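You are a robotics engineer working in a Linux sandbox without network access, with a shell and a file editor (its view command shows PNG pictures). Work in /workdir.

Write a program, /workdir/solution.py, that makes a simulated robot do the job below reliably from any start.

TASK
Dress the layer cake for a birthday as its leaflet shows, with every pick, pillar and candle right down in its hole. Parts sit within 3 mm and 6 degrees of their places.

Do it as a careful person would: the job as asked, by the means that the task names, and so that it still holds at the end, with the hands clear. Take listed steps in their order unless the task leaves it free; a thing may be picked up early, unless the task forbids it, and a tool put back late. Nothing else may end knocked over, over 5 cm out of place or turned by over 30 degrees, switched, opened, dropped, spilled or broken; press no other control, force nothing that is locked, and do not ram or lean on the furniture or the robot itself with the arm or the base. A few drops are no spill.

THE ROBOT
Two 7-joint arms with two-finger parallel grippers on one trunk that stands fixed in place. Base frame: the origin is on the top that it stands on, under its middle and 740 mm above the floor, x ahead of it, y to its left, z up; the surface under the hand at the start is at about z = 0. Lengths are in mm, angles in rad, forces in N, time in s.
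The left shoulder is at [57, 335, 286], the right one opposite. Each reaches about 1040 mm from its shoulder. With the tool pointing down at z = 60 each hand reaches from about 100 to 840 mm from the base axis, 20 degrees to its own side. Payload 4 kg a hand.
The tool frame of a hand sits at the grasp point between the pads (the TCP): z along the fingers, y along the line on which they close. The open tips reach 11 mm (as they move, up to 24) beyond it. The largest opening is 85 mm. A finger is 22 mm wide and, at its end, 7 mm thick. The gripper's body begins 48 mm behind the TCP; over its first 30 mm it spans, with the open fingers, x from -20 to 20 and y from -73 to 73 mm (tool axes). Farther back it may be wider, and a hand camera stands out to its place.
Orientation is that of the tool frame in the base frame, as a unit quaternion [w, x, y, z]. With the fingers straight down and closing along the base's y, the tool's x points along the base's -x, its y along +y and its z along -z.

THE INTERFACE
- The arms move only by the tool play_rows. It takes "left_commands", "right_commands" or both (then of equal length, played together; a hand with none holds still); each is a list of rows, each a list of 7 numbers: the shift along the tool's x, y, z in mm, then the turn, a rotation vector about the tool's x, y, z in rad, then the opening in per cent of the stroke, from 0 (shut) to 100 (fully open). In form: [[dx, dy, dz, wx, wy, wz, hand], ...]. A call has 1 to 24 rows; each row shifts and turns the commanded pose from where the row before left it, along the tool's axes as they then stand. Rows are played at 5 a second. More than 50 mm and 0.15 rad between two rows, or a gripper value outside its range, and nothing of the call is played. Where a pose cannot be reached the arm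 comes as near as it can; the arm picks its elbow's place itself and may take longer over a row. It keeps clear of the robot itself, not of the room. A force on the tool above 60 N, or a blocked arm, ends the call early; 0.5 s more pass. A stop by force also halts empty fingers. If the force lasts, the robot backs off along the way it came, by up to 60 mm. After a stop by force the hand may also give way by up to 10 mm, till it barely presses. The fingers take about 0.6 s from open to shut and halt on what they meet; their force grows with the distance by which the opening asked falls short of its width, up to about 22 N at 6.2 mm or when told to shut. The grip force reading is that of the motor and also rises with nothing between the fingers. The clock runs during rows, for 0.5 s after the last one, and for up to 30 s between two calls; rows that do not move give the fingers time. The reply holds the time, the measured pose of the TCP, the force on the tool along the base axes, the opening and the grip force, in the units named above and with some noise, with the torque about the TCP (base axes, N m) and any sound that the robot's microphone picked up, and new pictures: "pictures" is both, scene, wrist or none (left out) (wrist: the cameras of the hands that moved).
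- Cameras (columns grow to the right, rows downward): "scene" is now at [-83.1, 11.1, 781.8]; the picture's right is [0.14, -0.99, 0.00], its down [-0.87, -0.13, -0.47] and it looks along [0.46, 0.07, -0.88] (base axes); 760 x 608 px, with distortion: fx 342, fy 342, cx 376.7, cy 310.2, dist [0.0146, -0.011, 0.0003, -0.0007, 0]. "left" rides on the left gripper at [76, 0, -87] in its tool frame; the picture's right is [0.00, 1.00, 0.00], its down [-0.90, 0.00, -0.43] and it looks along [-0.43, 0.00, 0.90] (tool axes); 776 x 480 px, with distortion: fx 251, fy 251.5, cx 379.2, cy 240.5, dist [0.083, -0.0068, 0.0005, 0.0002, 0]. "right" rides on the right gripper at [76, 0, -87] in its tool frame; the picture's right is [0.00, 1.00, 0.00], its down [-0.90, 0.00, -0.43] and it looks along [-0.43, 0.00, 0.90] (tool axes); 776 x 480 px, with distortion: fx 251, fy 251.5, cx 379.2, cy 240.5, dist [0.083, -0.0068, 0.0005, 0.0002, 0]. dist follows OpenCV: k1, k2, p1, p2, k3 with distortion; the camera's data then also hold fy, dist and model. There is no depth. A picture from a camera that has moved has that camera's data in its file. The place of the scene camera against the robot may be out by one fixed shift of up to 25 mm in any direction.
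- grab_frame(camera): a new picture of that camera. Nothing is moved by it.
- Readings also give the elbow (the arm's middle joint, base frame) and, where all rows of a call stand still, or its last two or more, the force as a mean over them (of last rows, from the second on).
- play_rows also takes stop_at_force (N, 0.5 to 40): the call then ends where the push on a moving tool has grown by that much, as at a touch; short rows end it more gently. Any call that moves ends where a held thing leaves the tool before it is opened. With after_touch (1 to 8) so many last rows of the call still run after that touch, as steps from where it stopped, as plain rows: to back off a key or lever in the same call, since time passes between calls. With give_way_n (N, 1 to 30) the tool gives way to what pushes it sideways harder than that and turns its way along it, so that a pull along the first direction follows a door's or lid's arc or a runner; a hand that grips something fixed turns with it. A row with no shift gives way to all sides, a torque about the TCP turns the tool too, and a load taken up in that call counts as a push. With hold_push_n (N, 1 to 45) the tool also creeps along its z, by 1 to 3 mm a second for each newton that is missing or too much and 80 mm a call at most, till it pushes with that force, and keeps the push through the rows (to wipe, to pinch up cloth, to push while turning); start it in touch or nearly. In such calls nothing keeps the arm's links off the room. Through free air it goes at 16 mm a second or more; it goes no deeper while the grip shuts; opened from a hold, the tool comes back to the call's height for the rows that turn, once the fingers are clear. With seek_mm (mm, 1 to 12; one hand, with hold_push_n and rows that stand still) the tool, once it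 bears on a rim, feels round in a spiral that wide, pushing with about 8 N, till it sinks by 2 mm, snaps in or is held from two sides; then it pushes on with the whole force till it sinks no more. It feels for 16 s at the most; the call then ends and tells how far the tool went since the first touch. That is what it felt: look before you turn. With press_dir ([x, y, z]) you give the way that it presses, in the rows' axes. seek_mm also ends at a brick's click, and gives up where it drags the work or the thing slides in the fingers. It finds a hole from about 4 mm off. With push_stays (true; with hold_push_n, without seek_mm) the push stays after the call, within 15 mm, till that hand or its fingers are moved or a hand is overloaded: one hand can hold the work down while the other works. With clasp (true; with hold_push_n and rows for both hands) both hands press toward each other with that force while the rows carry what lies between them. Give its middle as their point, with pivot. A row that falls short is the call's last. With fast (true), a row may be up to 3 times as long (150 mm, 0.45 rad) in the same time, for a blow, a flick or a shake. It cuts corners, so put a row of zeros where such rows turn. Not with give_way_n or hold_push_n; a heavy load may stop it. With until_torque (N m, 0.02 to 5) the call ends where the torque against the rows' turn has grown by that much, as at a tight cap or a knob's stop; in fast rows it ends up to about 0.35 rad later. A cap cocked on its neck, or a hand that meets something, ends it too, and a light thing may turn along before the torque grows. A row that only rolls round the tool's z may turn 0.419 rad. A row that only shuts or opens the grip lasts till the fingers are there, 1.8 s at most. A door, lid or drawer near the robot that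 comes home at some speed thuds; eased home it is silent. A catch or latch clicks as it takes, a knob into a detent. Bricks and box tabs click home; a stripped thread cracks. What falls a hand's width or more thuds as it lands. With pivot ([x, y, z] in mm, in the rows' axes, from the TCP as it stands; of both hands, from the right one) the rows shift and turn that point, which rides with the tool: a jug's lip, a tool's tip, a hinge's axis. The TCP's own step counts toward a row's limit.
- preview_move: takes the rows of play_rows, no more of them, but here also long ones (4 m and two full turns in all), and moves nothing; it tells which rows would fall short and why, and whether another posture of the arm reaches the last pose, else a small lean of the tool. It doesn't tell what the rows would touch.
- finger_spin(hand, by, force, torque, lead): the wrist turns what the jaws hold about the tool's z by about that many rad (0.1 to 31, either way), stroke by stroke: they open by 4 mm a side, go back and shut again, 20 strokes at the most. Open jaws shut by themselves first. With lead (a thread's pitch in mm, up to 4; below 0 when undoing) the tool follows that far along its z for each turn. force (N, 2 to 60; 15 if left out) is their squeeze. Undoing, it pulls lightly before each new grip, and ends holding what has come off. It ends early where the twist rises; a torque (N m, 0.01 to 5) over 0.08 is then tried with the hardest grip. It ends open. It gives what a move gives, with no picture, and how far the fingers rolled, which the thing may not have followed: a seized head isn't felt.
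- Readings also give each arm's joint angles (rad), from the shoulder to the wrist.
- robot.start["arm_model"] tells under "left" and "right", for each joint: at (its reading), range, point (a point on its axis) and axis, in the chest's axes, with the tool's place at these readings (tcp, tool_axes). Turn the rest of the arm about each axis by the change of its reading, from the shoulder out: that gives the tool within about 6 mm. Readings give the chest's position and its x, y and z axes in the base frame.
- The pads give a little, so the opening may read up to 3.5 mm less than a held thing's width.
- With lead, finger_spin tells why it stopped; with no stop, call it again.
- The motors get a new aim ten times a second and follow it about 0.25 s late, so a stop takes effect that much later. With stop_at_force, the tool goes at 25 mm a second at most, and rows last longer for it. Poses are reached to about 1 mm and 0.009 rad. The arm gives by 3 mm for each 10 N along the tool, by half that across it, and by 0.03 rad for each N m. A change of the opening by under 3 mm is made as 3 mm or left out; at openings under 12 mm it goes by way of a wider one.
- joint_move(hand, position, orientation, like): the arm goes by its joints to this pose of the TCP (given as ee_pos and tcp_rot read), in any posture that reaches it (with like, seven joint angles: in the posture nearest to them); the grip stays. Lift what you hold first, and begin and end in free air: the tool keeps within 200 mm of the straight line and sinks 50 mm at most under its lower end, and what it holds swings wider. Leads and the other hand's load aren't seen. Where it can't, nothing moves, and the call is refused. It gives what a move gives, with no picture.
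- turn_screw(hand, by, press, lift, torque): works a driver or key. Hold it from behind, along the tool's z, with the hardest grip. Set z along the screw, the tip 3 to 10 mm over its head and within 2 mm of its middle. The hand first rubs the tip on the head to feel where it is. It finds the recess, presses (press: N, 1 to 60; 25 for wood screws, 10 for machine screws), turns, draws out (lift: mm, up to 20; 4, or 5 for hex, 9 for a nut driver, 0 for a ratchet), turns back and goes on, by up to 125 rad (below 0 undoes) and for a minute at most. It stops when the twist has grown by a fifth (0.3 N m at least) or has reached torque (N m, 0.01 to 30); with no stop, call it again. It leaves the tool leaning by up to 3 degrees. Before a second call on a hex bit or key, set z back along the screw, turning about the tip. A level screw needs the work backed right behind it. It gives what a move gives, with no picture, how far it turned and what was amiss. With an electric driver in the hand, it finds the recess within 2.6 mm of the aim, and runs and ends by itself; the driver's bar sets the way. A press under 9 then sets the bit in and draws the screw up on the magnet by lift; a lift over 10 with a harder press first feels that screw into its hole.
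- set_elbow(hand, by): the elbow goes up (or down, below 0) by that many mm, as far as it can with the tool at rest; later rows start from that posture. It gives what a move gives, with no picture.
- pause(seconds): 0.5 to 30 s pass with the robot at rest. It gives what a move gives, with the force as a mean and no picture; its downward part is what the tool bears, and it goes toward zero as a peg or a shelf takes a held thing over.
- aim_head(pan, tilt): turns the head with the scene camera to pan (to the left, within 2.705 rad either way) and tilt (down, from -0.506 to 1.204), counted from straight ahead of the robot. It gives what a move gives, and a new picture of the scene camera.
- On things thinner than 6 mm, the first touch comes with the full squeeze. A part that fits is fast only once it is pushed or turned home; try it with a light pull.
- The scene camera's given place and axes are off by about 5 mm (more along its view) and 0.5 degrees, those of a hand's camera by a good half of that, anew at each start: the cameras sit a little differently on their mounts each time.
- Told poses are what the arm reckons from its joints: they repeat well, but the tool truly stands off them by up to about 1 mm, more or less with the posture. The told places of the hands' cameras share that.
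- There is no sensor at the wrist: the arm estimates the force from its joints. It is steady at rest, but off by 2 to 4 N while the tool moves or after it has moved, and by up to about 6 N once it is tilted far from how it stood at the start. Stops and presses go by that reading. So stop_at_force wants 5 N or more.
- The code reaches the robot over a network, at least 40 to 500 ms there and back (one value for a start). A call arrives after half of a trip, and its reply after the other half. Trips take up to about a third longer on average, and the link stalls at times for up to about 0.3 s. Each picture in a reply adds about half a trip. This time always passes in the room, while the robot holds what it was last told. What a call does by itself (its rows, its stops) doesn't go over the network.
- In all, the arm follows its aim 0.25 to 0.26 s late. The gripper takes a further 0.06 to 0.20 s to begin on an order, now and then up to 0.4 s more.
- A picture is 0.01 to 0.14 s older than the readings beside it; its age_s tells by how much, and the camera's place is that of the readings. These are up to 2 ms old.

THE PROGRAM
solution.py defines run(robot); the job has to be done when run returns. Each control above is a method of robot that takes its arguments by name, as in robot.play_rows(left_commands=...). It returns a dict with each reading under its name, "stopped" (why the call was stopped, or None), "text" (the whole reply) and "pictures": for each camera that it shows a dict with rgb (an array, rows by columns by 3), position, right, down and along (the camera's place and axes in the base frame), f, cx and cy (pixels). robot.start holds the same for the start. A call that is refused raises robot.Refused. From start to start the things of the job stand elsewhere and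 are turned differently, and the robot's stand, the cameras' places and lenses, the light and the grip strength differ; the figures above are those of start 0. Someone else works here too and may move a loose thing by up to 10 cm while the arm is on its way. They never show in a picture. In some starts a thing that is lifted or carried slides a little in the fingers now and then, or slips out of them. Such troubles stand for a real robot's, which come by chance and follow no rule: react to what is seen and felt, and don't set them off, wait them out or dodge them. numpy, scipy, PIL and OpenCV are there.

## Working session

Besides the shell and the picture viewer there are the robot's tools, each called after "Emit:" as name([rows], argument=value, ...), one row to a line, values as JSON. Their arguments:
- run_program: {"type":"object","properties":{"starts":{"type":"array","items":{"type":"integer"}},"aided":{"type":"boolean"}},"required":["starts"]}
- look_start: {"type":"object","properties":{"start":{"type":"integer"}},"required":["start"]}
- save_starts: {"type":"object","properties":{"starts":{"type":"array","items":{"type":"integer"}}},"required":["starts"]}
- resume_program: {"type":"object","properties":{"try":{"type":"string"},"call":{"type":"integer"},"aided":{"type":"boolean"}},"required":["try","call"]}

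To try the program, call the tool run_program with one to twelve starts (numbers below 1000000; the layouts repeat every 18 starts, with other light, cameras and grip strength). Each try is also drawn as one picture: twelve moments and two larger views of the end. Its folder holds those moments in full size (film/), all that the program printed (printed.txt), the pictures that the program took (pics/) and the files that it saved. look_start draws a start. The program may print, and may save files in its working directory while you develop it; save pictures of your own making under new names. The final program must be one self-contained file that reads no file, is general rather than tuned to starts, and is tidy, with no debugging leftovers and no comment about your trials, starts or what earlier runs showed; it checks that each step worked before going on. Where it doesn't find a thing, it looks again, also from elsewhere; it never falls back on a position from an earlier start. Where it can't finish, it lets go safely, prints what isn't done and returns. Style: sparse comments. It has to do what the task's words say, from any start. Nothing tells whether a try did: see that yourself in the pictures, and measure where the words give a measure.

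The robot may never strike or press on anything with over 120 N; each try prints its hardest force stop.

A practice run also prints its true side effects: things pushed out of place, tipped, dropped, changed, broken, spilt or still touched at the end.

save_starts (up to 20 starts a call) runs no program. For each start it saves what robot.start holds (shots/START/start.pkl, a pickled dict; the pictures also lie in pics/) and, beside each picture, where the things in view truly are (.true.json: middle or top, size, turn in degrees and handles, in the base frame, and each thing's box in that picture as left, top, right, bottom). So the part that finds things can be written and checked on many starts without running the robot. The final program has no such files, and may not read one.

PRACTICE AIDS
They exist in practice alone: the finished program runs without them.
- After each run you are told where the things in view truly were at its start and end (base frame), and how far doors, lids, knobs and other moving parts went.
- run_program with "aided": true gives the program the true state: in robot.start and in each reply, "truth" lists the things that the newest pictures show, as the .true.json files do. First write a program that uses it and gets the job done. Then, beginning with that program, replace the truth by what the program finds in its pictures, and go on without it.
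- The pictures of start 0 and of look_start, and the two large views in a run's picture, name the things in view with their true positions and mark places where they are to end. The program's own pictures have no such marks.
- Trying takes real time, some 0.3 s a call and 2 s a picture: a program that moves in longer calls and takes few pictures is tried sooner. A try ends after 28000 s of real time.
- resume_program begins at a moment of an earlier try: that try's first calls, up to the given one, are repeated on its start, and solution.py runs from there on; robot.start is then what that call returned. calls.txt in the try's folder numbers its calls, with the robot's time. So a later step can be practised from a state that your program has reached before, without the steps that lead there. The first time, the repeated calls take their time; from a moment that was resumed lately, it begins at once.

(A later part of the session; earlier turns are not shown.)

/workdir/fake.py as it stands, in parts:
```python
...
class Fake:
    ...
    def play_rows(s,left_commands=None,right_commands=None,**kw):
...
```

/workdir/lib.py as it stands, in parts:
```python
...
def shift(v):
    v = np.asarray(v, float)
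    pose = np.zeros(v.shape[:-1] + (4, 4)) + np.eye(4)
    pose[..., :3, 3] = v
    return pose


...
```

```bash
cd /workdir && for s in 6 7 8 10 11; do echo "#### $s"; grep -E '== bee|plan|closed' runs/020_start$s/log.txt | awk '/== bee/{b=1;next} /plan/{p=$0;next} /closed/{ if(b){ sub(/.*plan/,"",p); c=$0; sub(/ +closed/," ",c); print substr(c,1,175) "  |" substr(p,1,100)}; b=0}' | sed -E 's/ +/ /g' | grep -v 'w 16' | head -24; done | cut -c1-230
```

```text
#### 6
 158 62 29 0.0 [ 0.1 -0.6 -0.9] [ 0.4 -0.9 0.9] at [317.3 427.3 8. ] yaw 34 tilt 90 TRUE [ 0.7 0.7 -2. ] yaw -148.0 tilt 82 | left hand over w 4 gap 4.7 [-0.1 -0.1 -1. ] [-8. 0. 21.9] [ 1. -0. 0.]
 190 77 33 0.0 [ 0.2 -0.1 -0.3] [0.6 0. 0.6] at [435.5 291.5 8. ] yaw -165 tilt 90 | left hand over w 4 gap 5.2 [-0. -0. -1.] [-8. 0. 20.9] [1. 0. 0.]
 328 130 47 3.6 [ 0.6 -0. -0.2] [0.5 1.9 0. ] at [119.1 49.4 8. ] yaw 109 tilt 90 | right hand over w 4 gap 3.1 [ 0.1 -0.2 -1. ] [-10. 0. 21.9] [ 1. -0. 0.]
 462 199 60 3.6 [-0.5 -0.5 -0.3] [ 0.8 0.7 -0.3] at [206.6 289.1 8. ] yaw 75 tilt 90 TRUE [-1.6 0.9 0. ] yaw 75.0 tilt 90 | right hand over w 4 gap 6.2 [-0. -0. -1.] [-8. 0. 21.9] [1. 0. 0.]
 599 272 73 0.0 [ 0.2 0.2 -0.8] [0.8 0.5 2. ] at [498.9 74.7 8. ] yaw -144 tilt 90 TRUE [ 1.1 -0.7 -2. ] yaw 37.0 tilt 79 | right hand over w 4 gap 3.3 [ 0.1 0.1 -1. ] [-12. 0. 21.9] [ 1. -0. 0.]
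 635 288 77 0.0 [-0.1 0.3 -0.4] [0.9 0.9 0.4] at [401.3 188.2 8. ] yaw -58 tilt 90 | right hand over w 4 gap 6.2 [-0. 0. -1.] [-8. 0. 21.9] [ 1. -0. 0.]
 682 308 81 0.0 [ 0. 0.8 -1. ] [ 0.6 -0.5 -0.7] at [318.5 426.1 8. ] yaw 32 tilt 90 TRUE [-0.5 -0.1 -2. ] yaw -146.0 tilt 82 | left hand over w 4 gap 4.7 [-0.1 -0.1 -1. ] [-10. -0. 21.9] [1. 0. 0.]
 708 321 84 0.0 [ 0.1 -0.4 -0. ] [-0.3 0.3 0.8] at [436.1 298. 8. ] yaw -166 tilt 90 TRUE [ 2.9 1. -2. ] yaw 9.0 tilt 79 | left hand over w 4 gap 6.2 [-0. -0. -1.] [-10. -0. 21.9] [1. 0. 0.]
 730 332 87 0.0 [-0. 0.8 -0.8] [0.8 0.4 2.9] at [499.9 75.4 8. ] yaw -144 tilt 90 | right hand over w 4 gap 3.9 [ 0.1 0.1 -1. ] [-12. -0. 21.9] [1. 0. 0.]
 760 345 90 0.0 [-0.7 0.6 -0.9] [ 1. 1. -0.1] at [401.2 189. 8. ] yaw -58 tilt 90 | right hand over w 4 gap 6.2 [-0. 0. -1.] [-8. -0. 21.9] [ 1. -0. 0.]
 823 373 99 0.0 [-0.6 0.2 -0.1] [ 0.9 -0.3 -0.8] at [443.6 322.8 8. ] yaw -170 tilt 90 TRUE [ 1.4 -0.8 -2. ] yaw 9.0 tilt 79 | left hand over w 4 gap 6.2 [-0. -0. -1.] [-6. -0. 21.9] [1. 0. 0.]
 842 384 102 0.0 [ 0. 0.4 -0.8] [ 0.9 -1. 1.4] at [444.8 322.1 8. ] yaw -171 tilt 90 TRUE [ 1.2 -0.1 -2. ] yaw 10.0 tilt 79 | left hand over w 4 gap 5.2 [-0. -0. -1.] [-10. 0. 20.9] [ 1. -0. 0.]
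 867 396 105 3.9 [ 0.1 -0.2 0.4] [1.3 0.4 0.5] at [319.3 423.9 8. ] yaw 34 tilt 90 TRUE [-0.3 1.1 0. ] yaw -146.0 tilt 90 | left hand over w 4 gap 4.7 [-0.1 -0.1 -1. ] [-10. 0. 21.9] [1. 0. 0.]
 985 462 118 0.0 [ 0.2 0.8 -1.1] [1. 0.1 1.9] at [445.6 322.6 8. ] yaw -171 tilt 90 TRUE [ 3.4 0.4 -2. ] yaw 7.0 tilt 79 | left hand over w 4 gap 5.2 [-0. -0. -1.] [-10. 0. 20.9] [1. 0. 0.]
1020 479 122 0.0 [-0.5 0. -0.4] [ 1.6 1.2 -0.1] at [401.3 188.8 8. ] yaw -58 tilt 90 | right hand over w 4 gap 6.2 [-0. 0. -1.] [-10. -0. 21.9] [ 1. -0. 0.]
1057 496 126 0.0 [-0.1 0.2 -1. ] [1.9 0.9 0.7] at [500.1 76.1 8. ] yaw -141 tilt 90 | right hand over w 4 gap 2.5 [ 0.2 0.2 -1. ] [-12. 0. 21.9] [ 1. -0. 0.]
1084 508 129 0.0 [-0.7 -0.2 0.3] [ 0.5 0.3 -1.8] at [445.8 323.1 5.8] yaw -171 tilt 79 TRUE [ 6.2 -0.1 0.2] yaw 11.0 tilt 79 | left hand over w 4 gap 5.1 [-0. 0. -1.] [-10. -0. 20.9] [ 1. -0. 0.]
1113 522 132 0.0 [-0.1 0.8 -0.7] [1.7 0.4 1.6] at [401.4 188.9 8. ] yaw -58 tilt 90 | right hand over w 4 gap 5.2 [-0. 0. -1.] [-8. -0. 20.9] [ 1. -0. 0.]
1141 536 135 0.0 [ 0. -0. -0.8] [1. 1.8 0.8] at [500.5 76.4 7.9] yaw -141 tilt 90 | right hand over w 4 gap 3.0 [ 0.2 0.2 -1. ] [-12. -0. 21.9] [ 1. -0. 0.]
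1260 586 150 0.0 [ 0.3 0.5 -0.9] [0.6 1.1 1.2] at [433.1 366.7 8. ] yaw -151 tilt 90 TRUE [ 0.9 0.3 -2. ] yaw 29.0 tilt 79 | left hand over w 4 gap 5.2 [-0. -0. -1.] [-10. 0. 20.9] [1. 0. 0.]
1280 598 153 0.0 [ 0.1 0.3 -0.7] [0.4 0.5 2.4] at [434. 367. 8.] yaw -151 tilt 90 TRUE [ 1. 2. -2.] yaw 30.0 tilt 79 | left hand over w 4 gap 5.2 [-0. -0. -1.] [-10. 0. 20.9] [1. 0. 0.]
1309 612 157 3.9 [-0.2 -0.3 -0.3] [-1.1 1.8 -0.8] at [432. 370.8 8. ] yaw -149 tilt 90 TRUE [-0. 0.2 0. ] yaw 30.0 tilt 90 | left hand over w 4 gap 5.2 [-0. -0. -1.] [-8. -0. 20.9] [ 1. -0. 0.]
1449 682 172 0.0 [-0.5 0.1 0.1] [-1.1 0.5 -0.8] at [401.2 190.1 8. ] yaw -56 tilt 90 TRUE [ 0.8 -1.1 -2. ] yaw 123.0 tilt 79 | left hand over w 4 gap 6.1 [-0. 0. -1.] [-10. -0. 21.9] [1. 0. 0.]
1478 697 176 3.6 [ 0.4 0.7 -0. ] [-0.5 -0.1 1.8] at [502.9 77.8 7.9] yaw -134 tilt 90 | left hand over w 4 gap 2.1 [ 0.3 -0.1 -1. ] [-11.6 0. 25. ] [ 1. 0. -0.3]
#### 7
 194 90 46 4.0 [-0.5 0. 0.2] [-0.5 0.1 0.9] at [186.3 427.6 8. ] yaw 41 tilt 90 TRUE [-0.3 1.4 0. ] yaw -139.0 tilt 89 | right hand over w 4 gap 2.2 [-0.1 0.3 -1. ] [-5.8 0. 23.4] [ 1. -0. -0.3]
 319 175 60 4.0 [-0.4 -0.2 -0.5] [-0.4 -1.2 3.5] at [163.9 152. 7.3] yaw 154 tilt 82 | right hand over w 4 gap 2.4 [-0.1 -0.1 -1. ] [-9.7 0. 24.5] [ 1. 0. -0.3]
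 450 287 81 4.0 [ 0.7 0.5 -0.2] [-1.9 -1.3 0.5] at [328.2 443.4 8. ] yaw -169 tilt 90 TRUE [ 0.8 -1.4 0. ] yaw 12.0 tilt 90 | left hand over w 4 gap 4.7 [-0.1 -0. -1. ] [-10. 0. 21.9] [ 1. -0. 0.]
 545 353 95 4.0 [0.1 0. 0.3] [-3. -1.5 -0.6] at [288.4 483.9 8. ] yaw -43 tilt 90 | left hand over w 4 gap 4.7 [-0.1 0.1 -1. ] [-8. 0. 21.9] [ 1. -0. 0.]
 873 533 158 4.0 [-0.2 -0.5 1.1] [-2.1 0.2 1.2] at [260.4 195.1 8. ] yaw -43 tilt 90 | right hand over w 4 gap 3.7 [ 0.1 -0.1 -1. ] [-12. 0. 21.9] [ 1. -0. 0.]
1092 656 187 4.0 [-0.7 0.3 -0.4] [-0.8 -0.1 1.3] at [257.4 193.6 8. ] yaw -15 tilt 90 | right hand over w 4 gap 5.2 [-0. 0. -1.] [-8. 0. 20.9] [ 1. -0. 0.]
#### 8
 247 108 53 4.1 [0.3 0.1 0.1] [ 0. -2. 1.] at [155.9 36. 8. ] yaw -131 tilt 90 | right hand over w 4 gap 5.2 [-0. -0. -1.] [-8. 0. 20.9] [1. 0. 0.]
 399 195 74 4.1 [-0.3 -0.3 -0. ] [ 2.4 -1.6 0.7] at [ 72.2 143.2 8. ] yaw 27 tilt 90 TRUE [-2.2 1.8 0. ] yaw -153.0 tilt 90 | right hand over w 4 gap 5.2 [-0. -0. -1.] [ 8. 0. 20.9] [-1. -0. 0.]
 497 268 89 0.0 [-1. -0.4 0.1] [ 0.5 -0.5 1.4] at [201.5 211. 8. ] yaw 11 tilt 90 | right hand over w 4 gap 4.7 [ 0.1 0. -1. ] [-8. 0. 21.9] [ 1. -0. 0.]
 527 286 94 4.1 [0.2 0. 0.4] [-0.6 0.5 2.5] at [511.3 183.2 22. ] yaw -91 tilt 180 TRUE [ 0.7 -0.2 1. ] yaw -92.0 tilt 180 | left hand over w 4 gap 15.0 [-0. 0. -1.] [0. 0. 3.4] [-0. 0. 1.]
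 647 341 112 0.0 [ 0.7 0.2 -0.2] [ 0.5 -2.1 2.3] at [443.7 254.3 8. ] yaw 120 tilt 90 TRUE [-0.7 -0.3 -2. ] yaw -59.0 tilt 79 | right hand over w 4 gap 6.2 [-0. 0. -1.] [-10. 0. 21.9] [1. 0. 0.]
 675 357 116 4.1 [-0.2 0.5 0.3] [ 2.1 -2.2 1.9] at [521.1 123. 19.1] yaw -93 tilt 141 | right hand over w 4 gap 11.3 [ 0.1 -0. -1. ] [-7.1 -0. 9.3] [0.7 0. 0.7]
 817 448 137 4.1 [ 1. -0. 0.4] [-0.3 0.5 3.8] at [259.8 377.7 17.9] yaw 82 tilt 135 | left hand over w 4 gap 2.3 [-0.4 -0.6 -0.7] [-3.9 0. 19.8] [ 1. -0. 0.3]
 915 510 149 0.0 [ 0.4 -0.4 -0.4] [ 1.8 -2.2 4.1] at [444. 254. 8.] yaw 120 tilt 90 TRUE [-1. 4. -3.] yaw -53.0 tilt 79 | right hand over w 4 gap 5.2 [-0. 0. -1.] [-10. 0. 20.9] [1. 0. 0.]
 942 523 152 4.1 [-0.5 -0.9 -0.1] [3.2 0.3 0.1] at [201.7 207.4 8. ] yaw 10 tilt 90 | right hand over w 4 gap 4.7 [ 0.1 0. -1. ] [-10. 0. 21.9] [1. 0. 0.]
1046 595 168 0.0 [ 0.6 -0. 0.1] [ 2. -0.5 0.3] at [442.5 262. 8. ] yaw 125 tilt 90 TRUE [-1.5 0. -2. ] yaw -55.0 tilt 79 | right hand over w 4 gap 6.2 [-0. 0. -1.] [-8. 0. 21.9] [ 1. -0. 0.]
1070 607 171 0.0 [ 0.5 -0.2 -0.3] [ 2.6 -2.3 1.5] at [442.7 262.1 8. ] yaw 125 tilt 90 TRUE [-1.7 0.9 -2. ] yaw -55.0 tilt 79 | right hand over w 4 gap 6.2 [-0. 0. -1.] [-10. -0. 21.9] [1. 0. 0.]
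1100 622 175 0.0 [ 0.2 0.1 -0.9] [ 2.6 -1. 3.9] at [442.5 262.4 8. ] yaw 125 tilt 90 TRUE [-0.5 -0.4 -2. ] yaw -54.0 tilt 79 | right hand over w 4 gap 5.2 [-0. 0. -1.] [-10. -0. 20.9] [1. 0. 0.]
1121 634 178 0.0 [ 0.5 0. -0.9] [ 2.5 -1.7 2.9] at [442.8 262.3 8. ] yaw 125 tilt 90 TRUE [ 0.2 0.7 -2. ] yaw -56.0 tilt 79 | right hand over w 4 gap 5.1 [-0. 0. -1.] [-10. 0. 20.9] [ 1. -0. 0.]
1150 649 182 0.0 [-0.6 -0.2 -0.8] [0.5 0.5 0. ] at [444.5 262.8 7.9] yaw 125 tilt 90 TRUE [-1.5 0.2 -1.9] yaw -56.0 tilt 79 | right hand over w 4 gap 5.1 [-0. 0. -1.] [-8. -0. 20.9] [ 1. -0. 0.]
1171 662 185 0.0 [ 0.5 0.1 -0.9] [1.6 0.3 3.8] at [444.6 262.5 7.9] yaw 124 tilt 90 TRUE [-0.6 1.5 -1.9] yaw -58.0 tilt 79 | right hand over w 4 gap 5.1 [-0. 0. -1.] [-10. -0. 20.9] [ 1. -0. 0.]
1203 679 189 0.0 [-0. -0.3 -0.1] [1.9 1. 1.4] at [445.4 263.4 7.9] yaw 122 tilt 90 TRUE [-1.4 0.6 -1.9] yaw -58.0 tilt 79 | right hand over w 4 gap 6.1 [-0. 0. -1.] [-10. 0. 21.9] [ 1. -0. 0.]
1228 693 192 0.0 [-0.1 -0.1 -0.7] [ 0.9 -0.6 3. ] at [445.5 263.4 7.9] yaw 122 tilt 90 TRUE [-0.5 0.6 -1.9] yaw -57.0 tilt 79 | right hand over w 4 gap 5.1 [-0. 0. -1.] [-8. -0. 20.9] [ 1. -0. 0.]
1258 708 196 0.0 [ 0.8 -0.1 -0.7] [ 3.5 -0.5 3.9] at [445.8 263.2 7.9] yaw 123 tilt 90 TRUE [ 1.2 1.8 -1.9] yaw -50.0 tilt 79 | right hand over w 4 gap 5.1 [-0. 0. -1.] [-10. 0. 20.9] [1. 0. 0.]
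1280 720 199 0.0 [ 0. -0.2 0.6] [ 1.3 -1.3 1.8] at [448.9 264.8 7.9] yaw 131 tilt 90 | right hand over w 4 gap 5.1 [ 0. 0. -1.] [-10. 0. 20.9] [ 1. -0. 0.]
1326 745 207 4.1 [-0.4 -0.1 -0.5] [-1. 0.9 1.1] at [468.8 299.4 8. ] yaw -114 tilt 90 TRUE [ 0.2 -0.4 0. ] yaw 66.0 tilt 90 | left hand over w 4 gap 5.2 [-0. -0. -1.] [-10. 0. 20.9] [1. 0. 0.]
#### 10
 151 69 35 4.0 [-0.1 0. -0.7] [ 1.2 -0.5 0.9] at [297.6 509.9 8. ] yaw -11 tilt 90 | left hand over w 4 gap 5.2 [-0. 0. -1.] [-8. 0. 20.9] [1. 0. 0.]
 404 220 67 4.0 [ 0.4 0.2 -0.4] [ 0.9 -0.7 -0.5] at [326.3 382.2 8. ] yaw 71 tilt 90 TRUE [-1.3 -0.2 0. ] yaw 72.0 tilt 90 | left hand over w 4 gap 3.8 [-0.2 0.1 -1. ] [-5.8 -0. 23.4] [ 1. 0. -0.3]
 513 291 80 4.0 [-0. 1.2 -0.2] [-0.1 2.2 0.1] at [128.8 140.1 8. ] yaw 121 tilt 90 | right hand over w 4 gap 5.2 [-0. 0. -1.] [-8. 0. 20.9] [1. 0. 0.]
 632 360 95 4.0 [-0.4 0.1 0.1] [-0.5 0.2 1.2] at [150.9 180.8 8. ] yaw -79 tilt 90 | right hand over w 4 gap 5.2 [ 0. 0. -1.] [-8. 0. 20.9] [1. 0. 0.]
1582 765 244 12.0 [ 0.1 -0. -0.1] [ 0.1 0.3 -0.4] at [371.8 436.2 10.9] yaw 125 tilt 91 TRUE [ 0.2 -0.2 0.1] yaw 35.0 tilt 91 | left hand over w 12 gap 8.8 [-0. 0. -1.] [-18. 0. 21.] [1. 0. 0.]
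#### 11
 155 69 33 3.6 [ 0. -0.7 0.1] [ 0.5 -0.6 -0.6] at [186.9 359.7 8. ] yaw -178 tilt 90 TRUE [-0.9 -0.7 0. ] yaw 2.0 tilt 89 | right hand over w 4 gap 4.7 [-0.1 -0. -1. ] [-6. 0. 21.9] [1. 0. 0.]
 313 151 53 4.0 [-0.2 -0.3 -0.1] [-0.8 -1.2 -0.5] at [233.4 -6. 8. ] yaw -128 tilt 90 | left hand over w 4 gap 5.2 [-0. -0. -1.] [-8. 0. 20.9] [ 1. -0. 0.]
 425 221 66 4.0 [ 0.3 -0. 0.2] [-0.5 -1.2 0. ] at [382.5 559. 9.5] yaw 74 tilt 70 | left hand over w 4 gap 2.5 [ 0. 0.1 -1. ] [-11.6 -0. 25. ] [ 1. 0. -0.3]
 531 286 78 4.0 [ 0.4 -0.1 0.2] [-0.7 -0.8 0.9] at [298.6 532.5 8. ] yaw -34 tilt 90 TRUE [0.4 0.5 0. ] yaw -34.0 tilt 90 | left hand over w 4 gap 4.0 [-0. 0. -1.] [-12. 0. 20.9] [ 1. -0. 0.]
 643 353 93 4.0 [ 0.4 -0.2 0.2] [-1.2 -1.8 0.1] at [335.7 537.8 9.5] yaw 81 tilt 70 | left hand over w 4 gap 2.5 [ 0. 0.1 -1. ] [-11.6 -0. 25. ] [ 1. -0. -0.3]
 790 437 111 4.0 [ 0.1 -0.5 0.4] [-2. -2.2 1.2] at [218.9 550.5 8. ] yaw 95 tilt 90 TRUE [-0.9 0.5 0. ] yaw -86.0 tilt 90 | left hand over w 4 gap 3.8 [-0.3 -0. -1. ] [-7.7 0. 24. ] [ 1. -0. -0.3]
 967 534 134 0.0 [ 0.3 0.6 -0.3] [-0.9 -1.2 0.6] at [493.7 300.5 8. ] yaw -54 tilt 90 | left hand over w 4 gap 6.2 [-0. 0. -1.] [-8. 0. 21.9] [ 1. -0. 0.]
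 992 549 137 0.0 [ 0.1 0.1 -1.6] [-0.8 -0.6 3.1] at [493.6 301.1 8. ] yaw -54 tilt 90 | left hand over w 4 gap 5.2 [-0. 0. -1.] [-10. 0. 20.9] [1. 0. 0.]
1028 570 141 0.0 [ 0.2 -0.4 -0.6] [-0.7 -0.8 2.2] at [493.6 300.9 8. ] yaw -54 tilt 90 | left hand over w 4 gap 5.2 [-0. 0. -1.] [-8. -0. 20.9] [1. 0. 0.]
1052 584 144 0.0 [-0.3 0.3 -0.9] [-0.5 -1.7 2.3] at [492.1 300.6 8. ] yaw -53 tilt 90 | left hand over w 4 gap 5.1 [-0. 0. -1.] [-8. 0. 20.9] [1. 0. 0.]
1080 598 148 0.0 [-1.3 0.3 -0.4] [-0.4 -2.2 0.4] at [490.8 300.8 7.9] yaw -54 tilt 90 | left hand over w 4 gap 6.1 [-0. 0. -1.] [-10. 0. 21.9] [1. 0. 0.]
1105 612 151 0.0 [-0.2 0. -0.3] [-1.8 -2.1 0.8] at [490.3 301.3 7.9] yaw -53 tilt 90 | left hand over w 4 gap 6.1 [-0. 0. -1.] [-8. -0. 21.9] [1. 0. 0.]
1133 628 155 0.0 [-1. 0.1 -0.9] [-0.8 -0.1 1.6] at [490.2 301.6 7.9] yaw -53 tilt 90 | left hand over w 4 gap 5.1 [-0. 0. -1.] [-8. -0. 20.9] [1. 0. 0.]
1157 642 158 0.0 [ 0.1 0. -0.6] [-0.2 -0.7 1.6] at [489.7 301.7 7.9] yaw -52 tilt 90 | left hand over w 4 gap 6.1 [-0. 0. -1.] [-10. -0. 21.9] [1. 0. 0.]
1187 658 162 0.0 [-0.3 -0.1 -0.4] [ 0. -2.2 0.6] at [489.5 302.2 7.9] yaw -52 tilt 90 | left hand over w 4 gap 6.1 [-0. 0. -1.] [-8. 0. 21.9] [ 1. -0. 0.]
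1212 673 165 0.0 [ 0.3 0.3 -0.4] [-0.3 -0.8 0.1] at [489.4 302.1 7.9] yaw -52 tilt 90 | left hand over w 4 gap 6.1 [-0. 0. -1.] [-8. -0. 21.9] [ 1. -0. 0.]
1240 689 169 0.0 [ 0.1 -0.4 -0.6] [-0.9 -2.5 1.3] at [488.9 302.8 7.9] yaw -52 tilt 90 | left hand over w 4 gap 6.1 [-0. 0. -1.] [-10. 0. 21.9] [ 1. -0. 0.]
1265 704 172 0.0 [-0.6 -0.5 -1.4] [-0.2 -1.2 1.3] at [488.9 302.6 7.9] yaw -51 tilt 90 | left hand over w 4 gap 5.0 [-0. -0. -1.] [-10. -0. 20.9] [1. 0. 0.]
1293 719 176 0.0 [-0.4 -0.8 -0.8] [-0.1 -1.8 1.5] at [487.4 302.9 7.9] yaw -52 tilt 90 | left hand over w 4 gap 5.0 [-0. -0. -1.] [-10. 0. 20.9] [1. 0. 0.]
1316 732 179 4.0 [-0.3 -0.3 0.2] [-0.2 -1.1 -0.1] at [480.9 297.9 8. ] yaw -49 tilt 90 | left hand over w 4 gap 6.0 [-0. -0. -1.] [-10. 0. 21.9] [1. 0. 0.]
```

```bash
cd /workdir && ls runs/020_start7 && sed -n '88,100p' runs/020_start7/calls.txt | cut -c1-260; echo; sed -n '1186,1212p' runs/020_start10/calls.txt | cut -c1-200; echo; grep -n -B6 -A22 '^ 159 ' runs/020_start11/log.txt | cut -c1-220 | head -50
```

```text
calls.txt
film
film.png
log.txt
pics
printed.txt
solution.py
views.pkl
88 191.9 s play_rows
89 193.6 s play_rows
90 194.8 s play_rows
91 196.5 s play_rows
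92 199.3 s play_rows
93 200.3 s play_rows
94 201.2 s play_rows
95 202.2 s play_rows
96 203.7 s play_rows
97 204.8 s play_rows
98 205.9 s play_rows
99 207.1 s play_rows
100 208.1 s play_rows

1186 2219.7 s play_rows
1187 2220.9 s play_rows
1188 2222.0 s play_rows
1189 2223.9 s play_rows
1190 2226.1 s play_rows
1191 2227.0 s play_rows
1192 2227.9 s play_rows
1193 2228.9 s play_rows
1194 2229.8 s play_rows
1195 2230.8 s play_rows
1196 2231.7 s play_rows
1197 2232.8 s play_rows
1198 2233.8 s play_rows
1199 2234.7 s play_rows
1200 2235.7 s play_rows
1201 2236.6 s play_rows
1202 2237.7 s play_rows
1203 2238.7 s play_rows
1204 2239.6 s play_rows
1205 2240.6 s play_rows
1206 2241.5 s play_rows
1207 2242.4 s play_rows
1208 2245.5 s play_rows
1209 2246.6 s play_rows
1210 2250.7 s play_rows
1211 2251.0 s grab_frame
1212 2254.1 s play_rows

54- 143  61  32   anew pillar [391. 305.  11.] 0.58 -> 0.54 d [ 0.4 -0.6  0. ] [-0. -0. -0.]
55- 143  61  32   refit rack match 0.61 n 41 vote 0.70 shown 0.51 d [ 0.4  1.5 -0. ] [ 0.   0.  -0.3]
56- 147  63  33   refit bee match 0.84 n 70 vote 0.94 shown 1.00 d [-0.3  0.4 -0. ] [ 0.  -0.  -0.1]
57- 147  63  33   refit rack match 0.69 n 25 vote 0.55 shown 0.39 d [-0.1  0.3 -0. ] [-0.  -0.  -0.1]
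58- 151  67  33    settle 3 [ 0.3  0.2 -0.5]
59- 155  69  33   closed 3.6 [ 0.  -0.7  0.1] [ 0.5 -0.6 -0.6] at [186.9 359.7   8. ] yaw -178 tilt 90 TRUE [-0.9 -0.7  0. ] yaw 2.0 tilt 89
60: 159  71  33 !!  the right arm did not get there: None
61- 163  75  33 !!  the right arm did not get there: None
62- 167  79  33 !!  the right arm did not get there: None
63- 170  83  33 !!  the right arm did not get there: None
64- 176  88  34   cake 0.51 0.51 [-0.6 -1.4 -0. ] 0.0 
65- 181  91  34 !!  the right arm did not get there: None
66- 190  95  35   cake 0.56 0.56 [-0.   0.1 -0. ] -0.2 
67- 201  99  37   grip bee match 0.63 (0.66) n 101 d [-0.   0.  -0.2] [-9.6  1.1 -1.5] w 3.6
68- 204 101  39   grip bee match 0.66 (0.69) n 102 d [-0.1  0.  -0. ] [-3.1 -0.7 -1.6] w 3.6
69- 208 103  39    settle 1 [ 0.1  0.2 -0.4]
70- 209 104  39 STOP play_rows stopped in row 1 (right hand): the held thing left the tool; the commanded pose is now the
71- 209 104  39   taken 16.8 [-2.  -2.9  4.1] [ 0.7 -0.6 -0.7] at [386.2  16.2 176.4] yaw 169 tilt 80 TRUE [-2.2 -0.2 -2.4] yaw -16.0 tilt 71
72- 213 106  39 !!  the bee can't be brought to its place
73- 217 108  40   cake 0.56 0.56 [-0.   0.1 -0. ] -0.2 
74- 217 108  40 !!  the bee can't be brought to its place
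75- 217 109  41   cake 0.56 0.56 [ 0.   0.2 -0. ] -0.2 
76- 217 109  41 !!  the bee can't be brought to its place
77- 217 110  42   cake 0.56 0.56 [ 0.   0.2 -0. ] -0.3 
78- 238 117  42 !!  the bee has to be gripped anew
79- 242 119  43   cake 0.56 0.56 [-0.1  0.1 -0. ] -0.2 
80- 242 119  43   explore [241. -15.   9.] ['bee']
81- 246 122  45   cake 0.54 0.54 [-0.1 -0.  -0. ] -0.3 
82- 246 122  45   cand bee 0.69 [251. -24.   6.] 0.19
```

```bash
cd /workdir && grep -E '==|!!|STOP|GONE|SOUND|lost|GAVE|REFUSED|SURVEYED|push|   at' runs/020_start6/log.txt | cut -c1-330 | tail -n +71 | grep -v 'bee' | head -60; echo; grep -E '==|!!|STOP|GONE|SOUND|lost|GAVE|REFUSED|SURVEYED|push|   at' runs/020_start11/log.txt | cut -c1-200 | tail -n +70
```

```text
1609 748 191   push right [-0.1  0.3 -0.9] [32.8  8.8  0. ]
1657 765 196   push right [ 0.3  0.2 -0.9] [17.  29.4  0. ]
1926 900 224   push left [-0.6  0.  -0.8] [  0. -34.   0.]
2160 1014 251 STOP play_rows stopped in row 1 (left hand): the force on the tool passed its limit at 60 N (the readings
2160 1014 251    at {'left_ee_pos': [413.1, 169.1, 29.9], 'left_ft_force': [1.1, 0.5, 1.9], 'left_joint angles': [0.089, 0.785, -0.548, 1.902, 0.6, 0.773, 1.316], 'right_ee_pos': [471.3, -179.0, 339.6], 'right_ft_force': [2.3, 3.1, -1.5], 'right_joint angles': [0.147, 0.318, -0.29, 1.388, 0.091, 1.445, 0.063]} {}
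2317 1095 270 == pillar at [356.8 112.4  10.9] yaw 153 tilt 91 TRUE [ 0.2 -0.4  0.1] yaw 63.0 tilt 91
2364 1115 273 !!  the pillar has to be gripped anew
2377 1122 278 == pillar at [392.6 383.5  10.9] yaw -176 tilt 91 TRUE [ 0.4 -0.5  0.1] yaw 93.0 tilt 91
2497 1193 291 == pillar at [358.2 270.9  50. ] yaw 0 tilt 0 TRUE [-1.2 -0.9  0. ] yaw -90.0 tilt 0
2613 1255 301 == pillar at [357.5 216.1  49.7] yaw 12 tilt 0
2709 1313 310 == plate at [578.7 250.4  36.5] yaw 96 tilt 0 TRUE [-1.7 -0.4  0.5] yaw -174.0 tilt 0
2800 1361 319 == hexagon cake at [ 247.2 -237.5   18. ] yaw 18 tilt 0 TRUE [-1.2 -3.5  0. ] yaw -72.0 tilt 0
2884 1411 330 == hexagon cake at [ 261.4 -332.5   18. ] yaw 22 tilt 0 TRUE [-0.4  0.5  0. ] yaw -8.0 tilt 0
2964 1452 340 !!  the hexagon cake does not sit in its place
2981 1459 343 == hexagon cake at [356.6 -75.9 153.1] yaw -60 tilt 4 TRUE [-0.6 -0.1  0.9] yaw 30.0 tilt 5
3012 1478 346 STOP play_rows stopped in row 2 (left hand): the held thing left the tool; the commanded pose is now the 
3110 1548 361 !!  the hexagon cake does not sit in its place
3127 1556 364 == hexagon cake at [356.6 -76.5 153. ] yaw -60 tilt 4 TRUE [0.4 0.5 1. ] yaw 30.0 tilt 5
3200 1600 375 == hexagon cake at [ 268.4 -442.7   18. ] yaw 4 tilt 0 TRUE [ 0.6 -1.3 -0. ] yaw 34.0 tilt 0
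3230 1614 378 STOP play_rows stopped in row 2 (right hand): the held thing left the tool; the commanded pose is now the
3271 1640 383 STOP play_rows stopped in row 1 (right hand): the held thing left the tool; the commanded pose is now the
3277 1644 385 !!  the hexagon cake does not sit in its place
3301 1653 388 == hexagon cake at [355.6  -3.6 153.3] yaw 58 tilt 4 TRUE [ 0.4 -0.4  0.7] yaw 89.0 tilt 5
3326 1666 391 STOP play_rows stopped in row 2 (right hand): the held thing left the tool; the commanded pose is now the
3382 1704 401 == hive at [ 350.6 -419.8   17. ] yaw -2 tilt 0
3457 1750 409 == holder at [ 164.4 -421.4    7.6] yaw -19 tilt 90 TRUE [-1.4 -0.6  0.4] yaw -78.0 tilt 90
3471 1753 409   push right [ 0.4  0.7 -0.5] [ 98.7 -57.    0. ]
3492 1760 410 !!  the holder can't be gripped where it is
3503 1766 413 == holder at [ 167.1 -314.9    7.6] yaw 93 tilt 90 TRUE [-1.1 -0.1  0.4] yaw -4.0 tilt 90
3538 1781 416 !!  the left arm did not get there: None
3542 1785 416 !!  the left arm did not get there: None
3547 1789 416 !!  the left arm did not get there: None
3551 1793 416 !!  the left arm did not get there: None
3556 1797 416 !!  the left arm did not get there: None
3561 1801 416 !!  the left arm did not get there: None
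3565 1805 416 !!  the left arm did not get there: None
3570 1809 416 !!  the left arm did not get there: None
3574 1813 416 !!  the left arm did not get there: None
3579 1817 416 !!  the left arm did not get there: None
3583 1821 416 !!  the left arm did not get there: None
3588 1825 416 !!  the left arm did not get there: None
3593 1829 416 !!  the left arm did not get there: None
3597 1833 416 !!  the left arm did not get there: None
3602 1837 416 !!  the left arm did not get there: None
3605 1840 416 GAVE UP the left arm did not get there: None
3606 1841 416 !!  the left arm did not get there: None
3611 1845 416 !!  the left arm did not get there: None
3615 1849 416 !!  the left arm did not get there: None
3619 1852 416 GAVE UP the left arm did not get there: None

1846 1089 250 !!  the hexagon cake does not sit in its place
1865 1097 253 == hexagon cake at [356.3 123.  154.4] yaw -60 tilt 4 TRUE [ 0.7  1.  -0.4] yaw 30.0 tilt 5
1935 1145 264 == hexagon cake at [125.1  40.9  18. ] yaw 6 tilt 0 TRUE [-0.1  0.1  0. ] yaw -84.0 tilt 0
2006 1188 274 !!  the hexagon cake does not sit in its place
2025 1197 277 == hexagon cake at [356.1 194.8 153.9] yaw 60 tilt 4 TRUE [0.9 0.2 0.1] yaw -90.0 tilt 5
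2091 1240 289 !!  the hexagon cake does not sit in its place
2105 1248 292 == hexagon cake at [356.2 195.9 154.4] yaw 60 tilt 5 TRUE [ 0.8  0.1 -0.4] yaw 90.0 tilt 5
2159 1289 303 == hive at [489.3 -13.   17. ] yaw -3 tilt 0
2241 1343 312 == holder at [249.6 -98.4   7.6] yaw -41 tilt 90 TRUE [0.4 0.4 0.4] yaw 52.0 tilt 90
2350 1412 327 == holder at [ 250.5 -143.     7.6] yaw 37 tilt 90 TRUE [ 0.5 -0.   0.4] yaw -54.0 tilt 90
2444 1467 339 == holder at [502.4 125.5   7.6] yaw -113 tilt 90 TRUE [-0.4  0.5  0.4] yaw 164.0 tilt 90
2504 1496 350 !!  the holder has slid in the fingers
2513 1501 351 !!  the holder can't be brought to its place
2513 1502 352 !!  the holder can't be brought to its place
2532 1509 353 !!  the holder has to be gripped anew
2552 1519 358 == holder at [314.  -87.    7.6] yaw -44 tilt 90 TRUE [-2.   2.  -0.6] yaw -133.0 tilt 90
2656 1583 371 == candle at [398.8  -6.1  35.5] yaw -0 tilt 0 TRUE [-0.8  0.1  0.5] yaw -86.0 tilt 0
2722 1632 380 == candle at [ 406.1 -106.4   35.5] yaw 0 tilt 0 TRUE [-1.1  0.4  0.5] yaw -86.0 tilt 0
2792 1681 390 == candle at [401.3 -56.5  35.5] yaw -13 tilt 0 TRUE [0.7 0.5 0.5] yaw -86.0 tilt 0
```

```bash
cd /workdir && cat build.py sub.py && python build.py && cat > x7.py <<'EOF'

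def run(robot):
    np.set_printoptions(precision=2,suppress=True,linewidth=200)
    s=robot.start
    for k in s:
        if k not in('pictures','arm_model','truth','text'): print(k,s[k])
    print(s['text'][:1500])
    for name in ['right']:
        pose=shift(s[name+'_ee_pos']); pose[:3,:3]=Rotation.from_quat(np.roll(s[name+'_tcp_rot'],-1)).as_matrix()
        for d in ([0,0,20],[0,0,-20],[20,0,0],[14,0,14]):
            row=list(pose[:3,:3].T@np.array(d,float))+[0,0,0,0]
            try: print(d,robot.preview_move(**{name+'_commands':[row]*4})['text'][:900])
            except Exception as e: print('ERR',e)
        row=list(pose[:3,:3].T@np.array([0,0,20.]))+[0,0,0,0]
        r=robot.play_rows(**{name+'_commands':[row]*4},pictures='both')
        print(r['text'][:1200])
EOF
cat lib.py x7.py > solution.py
```

```text
import glob,sys,re
src=''.join(open(f).read() for f in sorted(glob.glob('/workdir/src/[a-y]_*.py')))
dev=src+'\n\n'+open('/workdir/xlog.py').read()
open('/workdir/lib.py','w').write(dev)
mode=sys.argv[1] if len(sys.argv)>1 else ''
if mode=='dev': open('/workdir/solution.py','w').write(dev+''.join(open(f).read() for f in sys.argv[2:]))
if mode=='final': open('/workdir/solution.py','w').write(''.join(l for l in src.splitlines(True) if not l.rstrip().endswith('#dev')).rstrip('\n')+'\n')
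def sub(f,a,b,count=1):
    f='/workdir/src/'+f; s=open(f).read(); assert a in s,(f,a); open(f,'w').write(s.replace(a,b,count))

def between(f,a,b,new):
    f='/workdir/src/'+f; s=open(f).read(); i=s.index(a); j=s.index(b,i); open(f,'w').write(s[:i]+new+s[j:])
```

Emit:
resume_program(try="020_start11", call=70, aided=true)

```text
start 11: the program ran to its end; ended at 160 s after 5 calls; force stops 0; side effects: party bee is still touched; picture: runs/021_start11/film.png
truly, at the start (base frame, mm): layer cake middle [335.0, 160.0, 39.0], turned -90.0 degrees; cake pillar middle [357.0, 470.0, 50.0], turned -90.0 degrees; cake pillar middle [357.0, 415.0, 50.0], turned -90.0 degrees; cake pillar middle [392.0, 304.0, 11.0], turned 37.0 degrees; honeycomb plate middle [561.0, 446.0, 37.0], turned 69.0 degrees; hexagon cake middle [125.0, 41.0, 18.0], turned -84.0 degrees; candle holder middle [251.0, -143.0, 8.0], turned -54.0 degrees; birthday candle middle [398.0, -6.0, 36.0], turned -86.0 degrees; hexagon cake middle [354.0, -235.0, 18.0], turned -84.0 degrees; candle holder middle [502.0, 126.0, 8.0], turned 164.0 degrees; birthday candle middle [402.0, -56.0, 36.0], turned -86.0 degrees; hexagon cake middle [115.0, -160.0, 18.0], turned 85.0 degrees; candle holder middle [250.0, -98.0, 8.0], turned 52.0 degrees; birthday candle middle [405.0, -106.0, 36.0], turned -86.0 degrees; sugar bee middle [299.0, 533.0, 8.0], turned -34.0 degrees; sugar bee middle [187.0, 359.0, 8.0], turned 2.0 degrees
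truly, at the end (base frame, mm): layer cake middle [335.0, 160.0, 39.0], turned -90.0 degrees; cake pillar middle [357.0, 470.0, 50.0], turned -90.0 degrees; cake pillar middle [357.0, 415.0, 50.0], turned -90.0 degrees; cake pillar middle [392.0, 304.0, 11.0], turned 37.0 degrees; honeycomb plate middle [561.0, 446.0, 37.0], turned 69.0 degrees; hexagon cake middle [125.0, 41.0, 18.0], turned -84.0 degrees; candle holder middle [251.0, -143.0, 8.0], turned -54.0 degrees; birthday candle middle [398.0, -6.0, 36.0], turned -86.0 degrees; hexagon cake middle [354.0, -235.0, 18.0], turned -84.0 degrees; candle holder middle [502.0, 126.0, 8.0], turned 164.0 degrees; birthday candle middle [402.0, -56.0, 36.0], turned -86.0 degrees; hexagon cake middle [115.0, -160.0, 18.0], turned 85.0 degrees; candle holder middle [250.0, -98.0, 8.0], turned 52.0 degrees; birthday candle middle [405.0, -106.0, 36.0], turned -86.0 degrees; sugar bee middle [299.0, 533.0, 8.0], turned -34.0 degrees; sugar bee middle [209.0, 479.0, 8.0], turned -30.0 degrees
 762.9, 339.9]
left_tcp_rot [0.001, 0.71, -0.704, 0.0]
left_ft_force [-1.0, -1.1, 1.2]
left_ft_torque [-0.15, -0.2, 0.13]
left_gripper_width 19.9
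left_grip_force 0.0
left_joint angles [-1.918, 0.414, -0.808, 1.36, 0.297, 1.492, 2.691]
left_elbow [-3.0, 483.0, 673.0]
right_ee_pos [189.7, 340.5, 74.5]
right_tcp_rot [-0.045, 0.69, 0.721, -0.046]
right_ft_force [0.5, 0.6, -0.3]
right_ft_torque [0.07, 0.25, 0.13]
right_gripper_width 3.6
right_grip_force 33.5
right_joint angles [1.166, 1.234, -0.656, 0.614, 0.494, 1.421, 0.105]
right_elbow [222.1, 31.1, 428.0]
right joints allow a turn about the tool's z of [3.316, -1.047]
chest position [-0.2, -0.2, 285.8]
chest axes [[1.0, 0.0, 0.0], [0.0, 1.0, 0.0], [0.0, 0.0, 1.0]]
head pan, tilt [0.265, 1.131]
time: 157.1
left_ee_pos: [136.4, 762.9, 339.9]
left_tcp_rot: [0.001, 0.71, -0.704, 0.0]
left_ft_force: [-1.0, -1.1, 1.2]
left_ft_torque: [-0.15, -0.2, 0.13]
left_gripper_width: 19.9
left_grip_force: 0.0
left_joint angles: [-1.918, 0.414, -0.808, 1.36, 0.297, 1.492, 2.691]
left_elbow: [-3.0, 483.0, 673.0]
right_ee_pos: [189.7, 340.5, 74.5]
right_tcp_rot: [-0.045, 0.69, 0.721, -0.046]
right_ft_force: [0.5, 0.6, -0.3]
right_ft_torque: [0.07, 0.25, 0.13]
right_gripper_width: 3.6
right_grip_force: 33.5
right_joint angles: [1.166, 1.234, -0.656, 0.614, 0.494, 1.421, 0.105]
right_elbow: [222.1, 31.1, 428.0]
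right joints allow a turn about the tool's z of: [3.316, -1.047]
chest position: [-0.2, -0.2, 285.8]
chest axes: [[1.0, 0.0, 0.0], [0.0, 1.0, 0.0], [0.0, 0.0, 1.0]]
head pan, tilt: [0.265, 1.131]
[0, 0, 20] every row is in reach
[0, 0, -20] every row is in reach
[20, 0, 0] every row is in reach
[14, 0, 14] every row is in reach
time: 159.5
left_ee_pos: [136.4, 762.9, 339.9]
left_tcp_rot: [0.001, 0.71, -0.704, 0.0]
left_ft_force: [-1.0, -1.2, 1.0]
left_ft_torque: [-0.14, -0.19, 0.13]
left_gripper_width: 19.9
left_grip_force: 0.1
left_joint angles: [-1.918, 0.414, -0.808, 1.36, 0.297, 1.492, 2.691]
left_elbow: [-3.0, 483.0, 673.0]
right_ee_pos: [190.1, 340.3, 153.7]
right_tcp_rot: [-0.045, 0.69, 0.721, -0.047]
right_ft_force: [-0.2, -0.7, -1.5]
right_ft_torque: [-0.07, 0.16, 0.07]
right_gripper_width: 3.6
right_grip_force: 33.9
right_joint angles: [1.204, 1.176, -0.651, 0.457, 0.466, 1.607, 0.136]
right_elbow: [204.9, 29.0, 451.0]
right joints allow a turn about the tool's z of: [3.316, -1.047]
chest position: [-0.2, -0.2, 285.8]
chest axes: [[1.0, 0.0, 0.0], [0.0, 1.0, 0.0], [0.0, 0.0, 1.0]]
head pan, tilt: [0.265, 1.131]
```

```bash
cd /workdir && for s in 11 6 10 7 8; do echo "### $s"; awk '/== hex/{p=1} /== hive/{p=0} p' runs/020_start$s/log.txt | grep -E '==|closed|grip hex|tip|felt|free|seated|off \[|!!' | grep -v 'side off' | sed -E 's/ +/ /g' | awk '/grip hex/{g=$0;next} /tip/{print g} {print}' | cut -c1-210 | head -$([ $s = 11 ] && echo 48 || echo 0); done
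```

```text
### 11
1700 995 227 == hexagon cake at [ 114.3 -160.6 18. ] yaw 57 tilt 0 TRUE [0.7 0.6 0. ] yaw 85.0 tilt 0
1725 1008 230 closed 43.2 [ 0.1 -0.2 -0.8] [-1. -1.4 2.2] at [ 114.7 -159.7 18. ] yaw 55 tilt 0 TRUE [ 0.3 -0.3 -0. ] yaw 85.0 tilt 0
1750 1020 237 grip hexagon cake match 0.52 (0.52) n 392 d [-0.1 0.9 0.3] [ 0.4 -0.3 -0.1] w 43.2
1760 1028 237 tip at [293.9 160.6 160.4] yaw 0 tilt 0 TRUE [ 0.1 -0.6 -0.4] yaw 90.0 tilt 1
1772 1040 237 felt 0.4 [-1.8 -1.9 -1.4 -1.4 -0.2 -1.4 -1.4 -0.6 -0.5 -0.5 0.5] [-2. -0.8 2.3] [-0.6 -1.2 -1. ] None
1777 1043 239 seated 0.65 n 362 at [294.7 160.8 152.2] yaw 180 tilt 0 TRUE [-0.7 -0.8 -0.2] yaw 90.0 tilt 0
1777 1043 239 off [-0.8 -0.4 1. ] [-0.2 -0. -0.1]
1777 1044 240 == hexagon cake at [ 353.3 -235.6 18. ] yaw 7 tilt 0 TRUE [0.7 0.6 0. ] yaw -84.0 tilt 0
1802 1058 243 closed 43.2 [ 0.2 -0.8 -0.6] [ 0. -0.7 1.2] at [ 353.8 -234.6 18. ] yaw 7 tilt 0 TRUE [ 0.2 -0.4 -0. ] yaw -84.0 tilt 0
1822 1068 248 grip hexagon cake match 0.56 (0.57) n 451 d [-1.1 -0. 0.2] [ 1.5 0.1 -0.2] w 43.2
1830 1074 248 tip at [356.1 123.8 161. ] yaw 120 tilt 0 TRUE [ 0.9 -0.8 -0. ] yaw 30.0 tilt 1
1841 1086 248 felt 0.4 [-0.6 -0.4 -0.1 -0.2 -0.1 0. 0.9 0.8 1.2 1.2 2.7] [-0.3 -0.2 3.1] [ 0.1 -0. -1.5] None
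1846 1089 250 seated 0.56 n 367 at [355.3 124.6 153.6] yaw -59 tilt 5 TRUE [ 1.7 -0.6 0.4] yaw 30.0 tilt 5
1846 1089 250 off [-1.5 0.3 2.3] [-2.8 -4. 0.8]
1846 1089 250 !! the hexagon cake does not sit in its place
1865 1097 253 seated 0.68 n 581 at [356.3 123. 154.4] yaw -60 tilt 4 TRUE [ 0.7 1. -0.4] yaw 30.0 tilt 5
1865 1097 253 off [-0.8 0.8 3.2] [-2.1 -3.6 0.4]
1865 1097 253 == hexagon cake at [356.3 123. 154.4] yaw -60 tilt 4 TRUE [ 0.7 1. -0.4] yaw 30.0 tilt 5
1889 1112 256 closed 43.2 [ 0.3 0.1 -0.8] [1.3 0.2 2.1] at [356.1 123.7 154.4] yaw -60 tilt 4 TRUE [-0.1 0.3 -0.4] yaw 30.0 tilt 5
1911 1123 261 grip hexagon cake match 0.57 (0.57) n 365 d [0.3 1.3 0.3] [ 0.5 -0.5 0. ] w 43.2
1918 1128 261 tip at [355.8 123. 160.8] yaw 119 tilt 0 TRUE [1.2 1. 0.2] yaw -151.0 tilt 0
1931 1141 261 felt -0.4 [-0.2 -0.3 -0.5 -0.5 -0.5 -0.6 -0.5 -0.2 -0.1 0. 0.7 0.8] [1.1 0.7 2.7] [ 0.6 0.8 -1.3] None
1935 1144 263 seated 0.71 n 369 at [356.5 123.7 152.3] yaw -60 tilt 1 TRUE [ 0.5 0.3 -0.3] yaw -151.0 tilt 0
1935 1144 263 off [-0.3 1.5 1. ] [-0.6 -0.1 0.7]
1935 1145 264 == hexagon cake at [125.1 40.9 18. ] yaw 6 tilt 0 TRUE [-0.1 0.1 0. ] yaw -84.0 tilt 0
1966 1161 267 closed 43.2 [ 0.2 -0.8 -0.6] [0.7 1.1 2.1] at [125.1 40.9 18. ] yaw 6 tilt 0 TRUE [-0.1 1.1 0. ] yaw -84.0 tilt 0
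1985 1171 272 grip hexagon cake match 0.55 (0.56) n 447 d [-0.4 -0.6 -0.3] [ 0.8 0.4 -0.2] w 43.2
1990 1174 272 tip at [356.5 195.4 160.6] yaw -120 tilt 0 TRUE [0.5 0.6 0.4] yaw -90.0 tilt 1
2002 1185 272 felt 1.2 [-0.1 -0.3 -0.2 -0.4 -0.4 -0.4 1. 0.9 2.1 2.6] [0.6 0.2 3.4] [-1. 0.4 -1.1] None
2006 1188 274 seated 0.58 n 372 at [356.6 194. 154.3] yaw 60 tilt 5 TRUE [ 0.4 1. -0.3] yaw -90.0 tilt 5
2006 1188 274 off [-1.3 -0.5 3.1] [-2.1 -4.1 -0.3]
2006 1188 274 !! the hexagon cake does not sit in its place
2025 1197 277 seated 0.64 n 595 at [356.1 194.8 153.9] yaw 60 tilt 4 TRUE [0.9 0.2 0.1] yaw -90.0 tilt 5
2025 1197 277 off [-1.7 -1.2 2.7] [-1.9 -3.9 -1.2]
2025 1197 277 == hexagon cake at [356.1 194.8 153.9] yaw 60 tilt 4 TRUE [0.9 0.2 0.1] yaw -90.0 tilt 5
2047 1210 280 closed 43.2 [ 0.3 0.6 -0.2] [ 0.4 -0.6 2.1] at [356.9 196.2 153.9] yaw 60 tilt 4 TRUE [-0.9 -0.2 -1.9] yaw -90.0 tilt 1
2073 1223 287 grip hexagon cake match 0.66 (0.66) n 524 d [-0.1 0.1 0. ] [-1.1 0.1 -0.3] w 43.2
2077 1226 287 tip at [356.8 196.2 161.1] yaw -120 tilt 0 TRUE [ 0.2 0.8 -0.1] yaw 90.0 tilt 0
2087 1237 287 felt 1.2 [-0.8 -0.8 -0.4 -0.6 -0.5 0.3 1.3 2.1 2.1 2.4] [-0.8 -2. 3.9] [-0.4 0.4 0.1] None
2091 1240 289 seated 0.71 n 301 at [356.4 195. 153.7] yaw 60 tilt 3 TRUE [0.6 1. 0.3] yaw 90.0 tilt 5
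2091 1240 289 off [-0.8 0.2 2.6] [ 2.7 -2.2 -0.1]
2091 1240 289 !! the hexagon cake does not sit in its place
2105 1248 292 seated 0.65 n 523 at [356.2 195.9 154.4] yaw 60 tilt 5 TRUE [ 0.8 0.1 -0.4] yaw 90.0 tilt 5
2105 1248 292 off [-1. -0.2 3.2] [ 2.9 -3.7 -0.2]
2105 1248 292 == hexagon cake at [356.2 195.9 154.4] yaw 60 tilt 5 TRUE [ 0.8 0.1 -0.4] yaw 90.0 tilt 5
2124 1261 295 closed 43.2 [ 0.1 0.7 -0.6] [ 0.5 -0.5 1.2] at [356.4 195.6 154.3] yaw 60 tilt 5 TRUE [ 0.6 0.4 -0.3] yaw 90.0 tilt 5
2140 1271 300 grip hexagon cake match 0.55 (0.56) n 417 d [ 0.4 0.1 -0.7] [-0.1 0.5 -0.1] w 43.2
2144 1273 300 tip at [356.9 195.8 160.4] yaw -120 tilt 0 TRUE [ 0.1 0.2 -1.4] yaw 90.0 tilt 1
### 6
### 10
### 7
### 8
```

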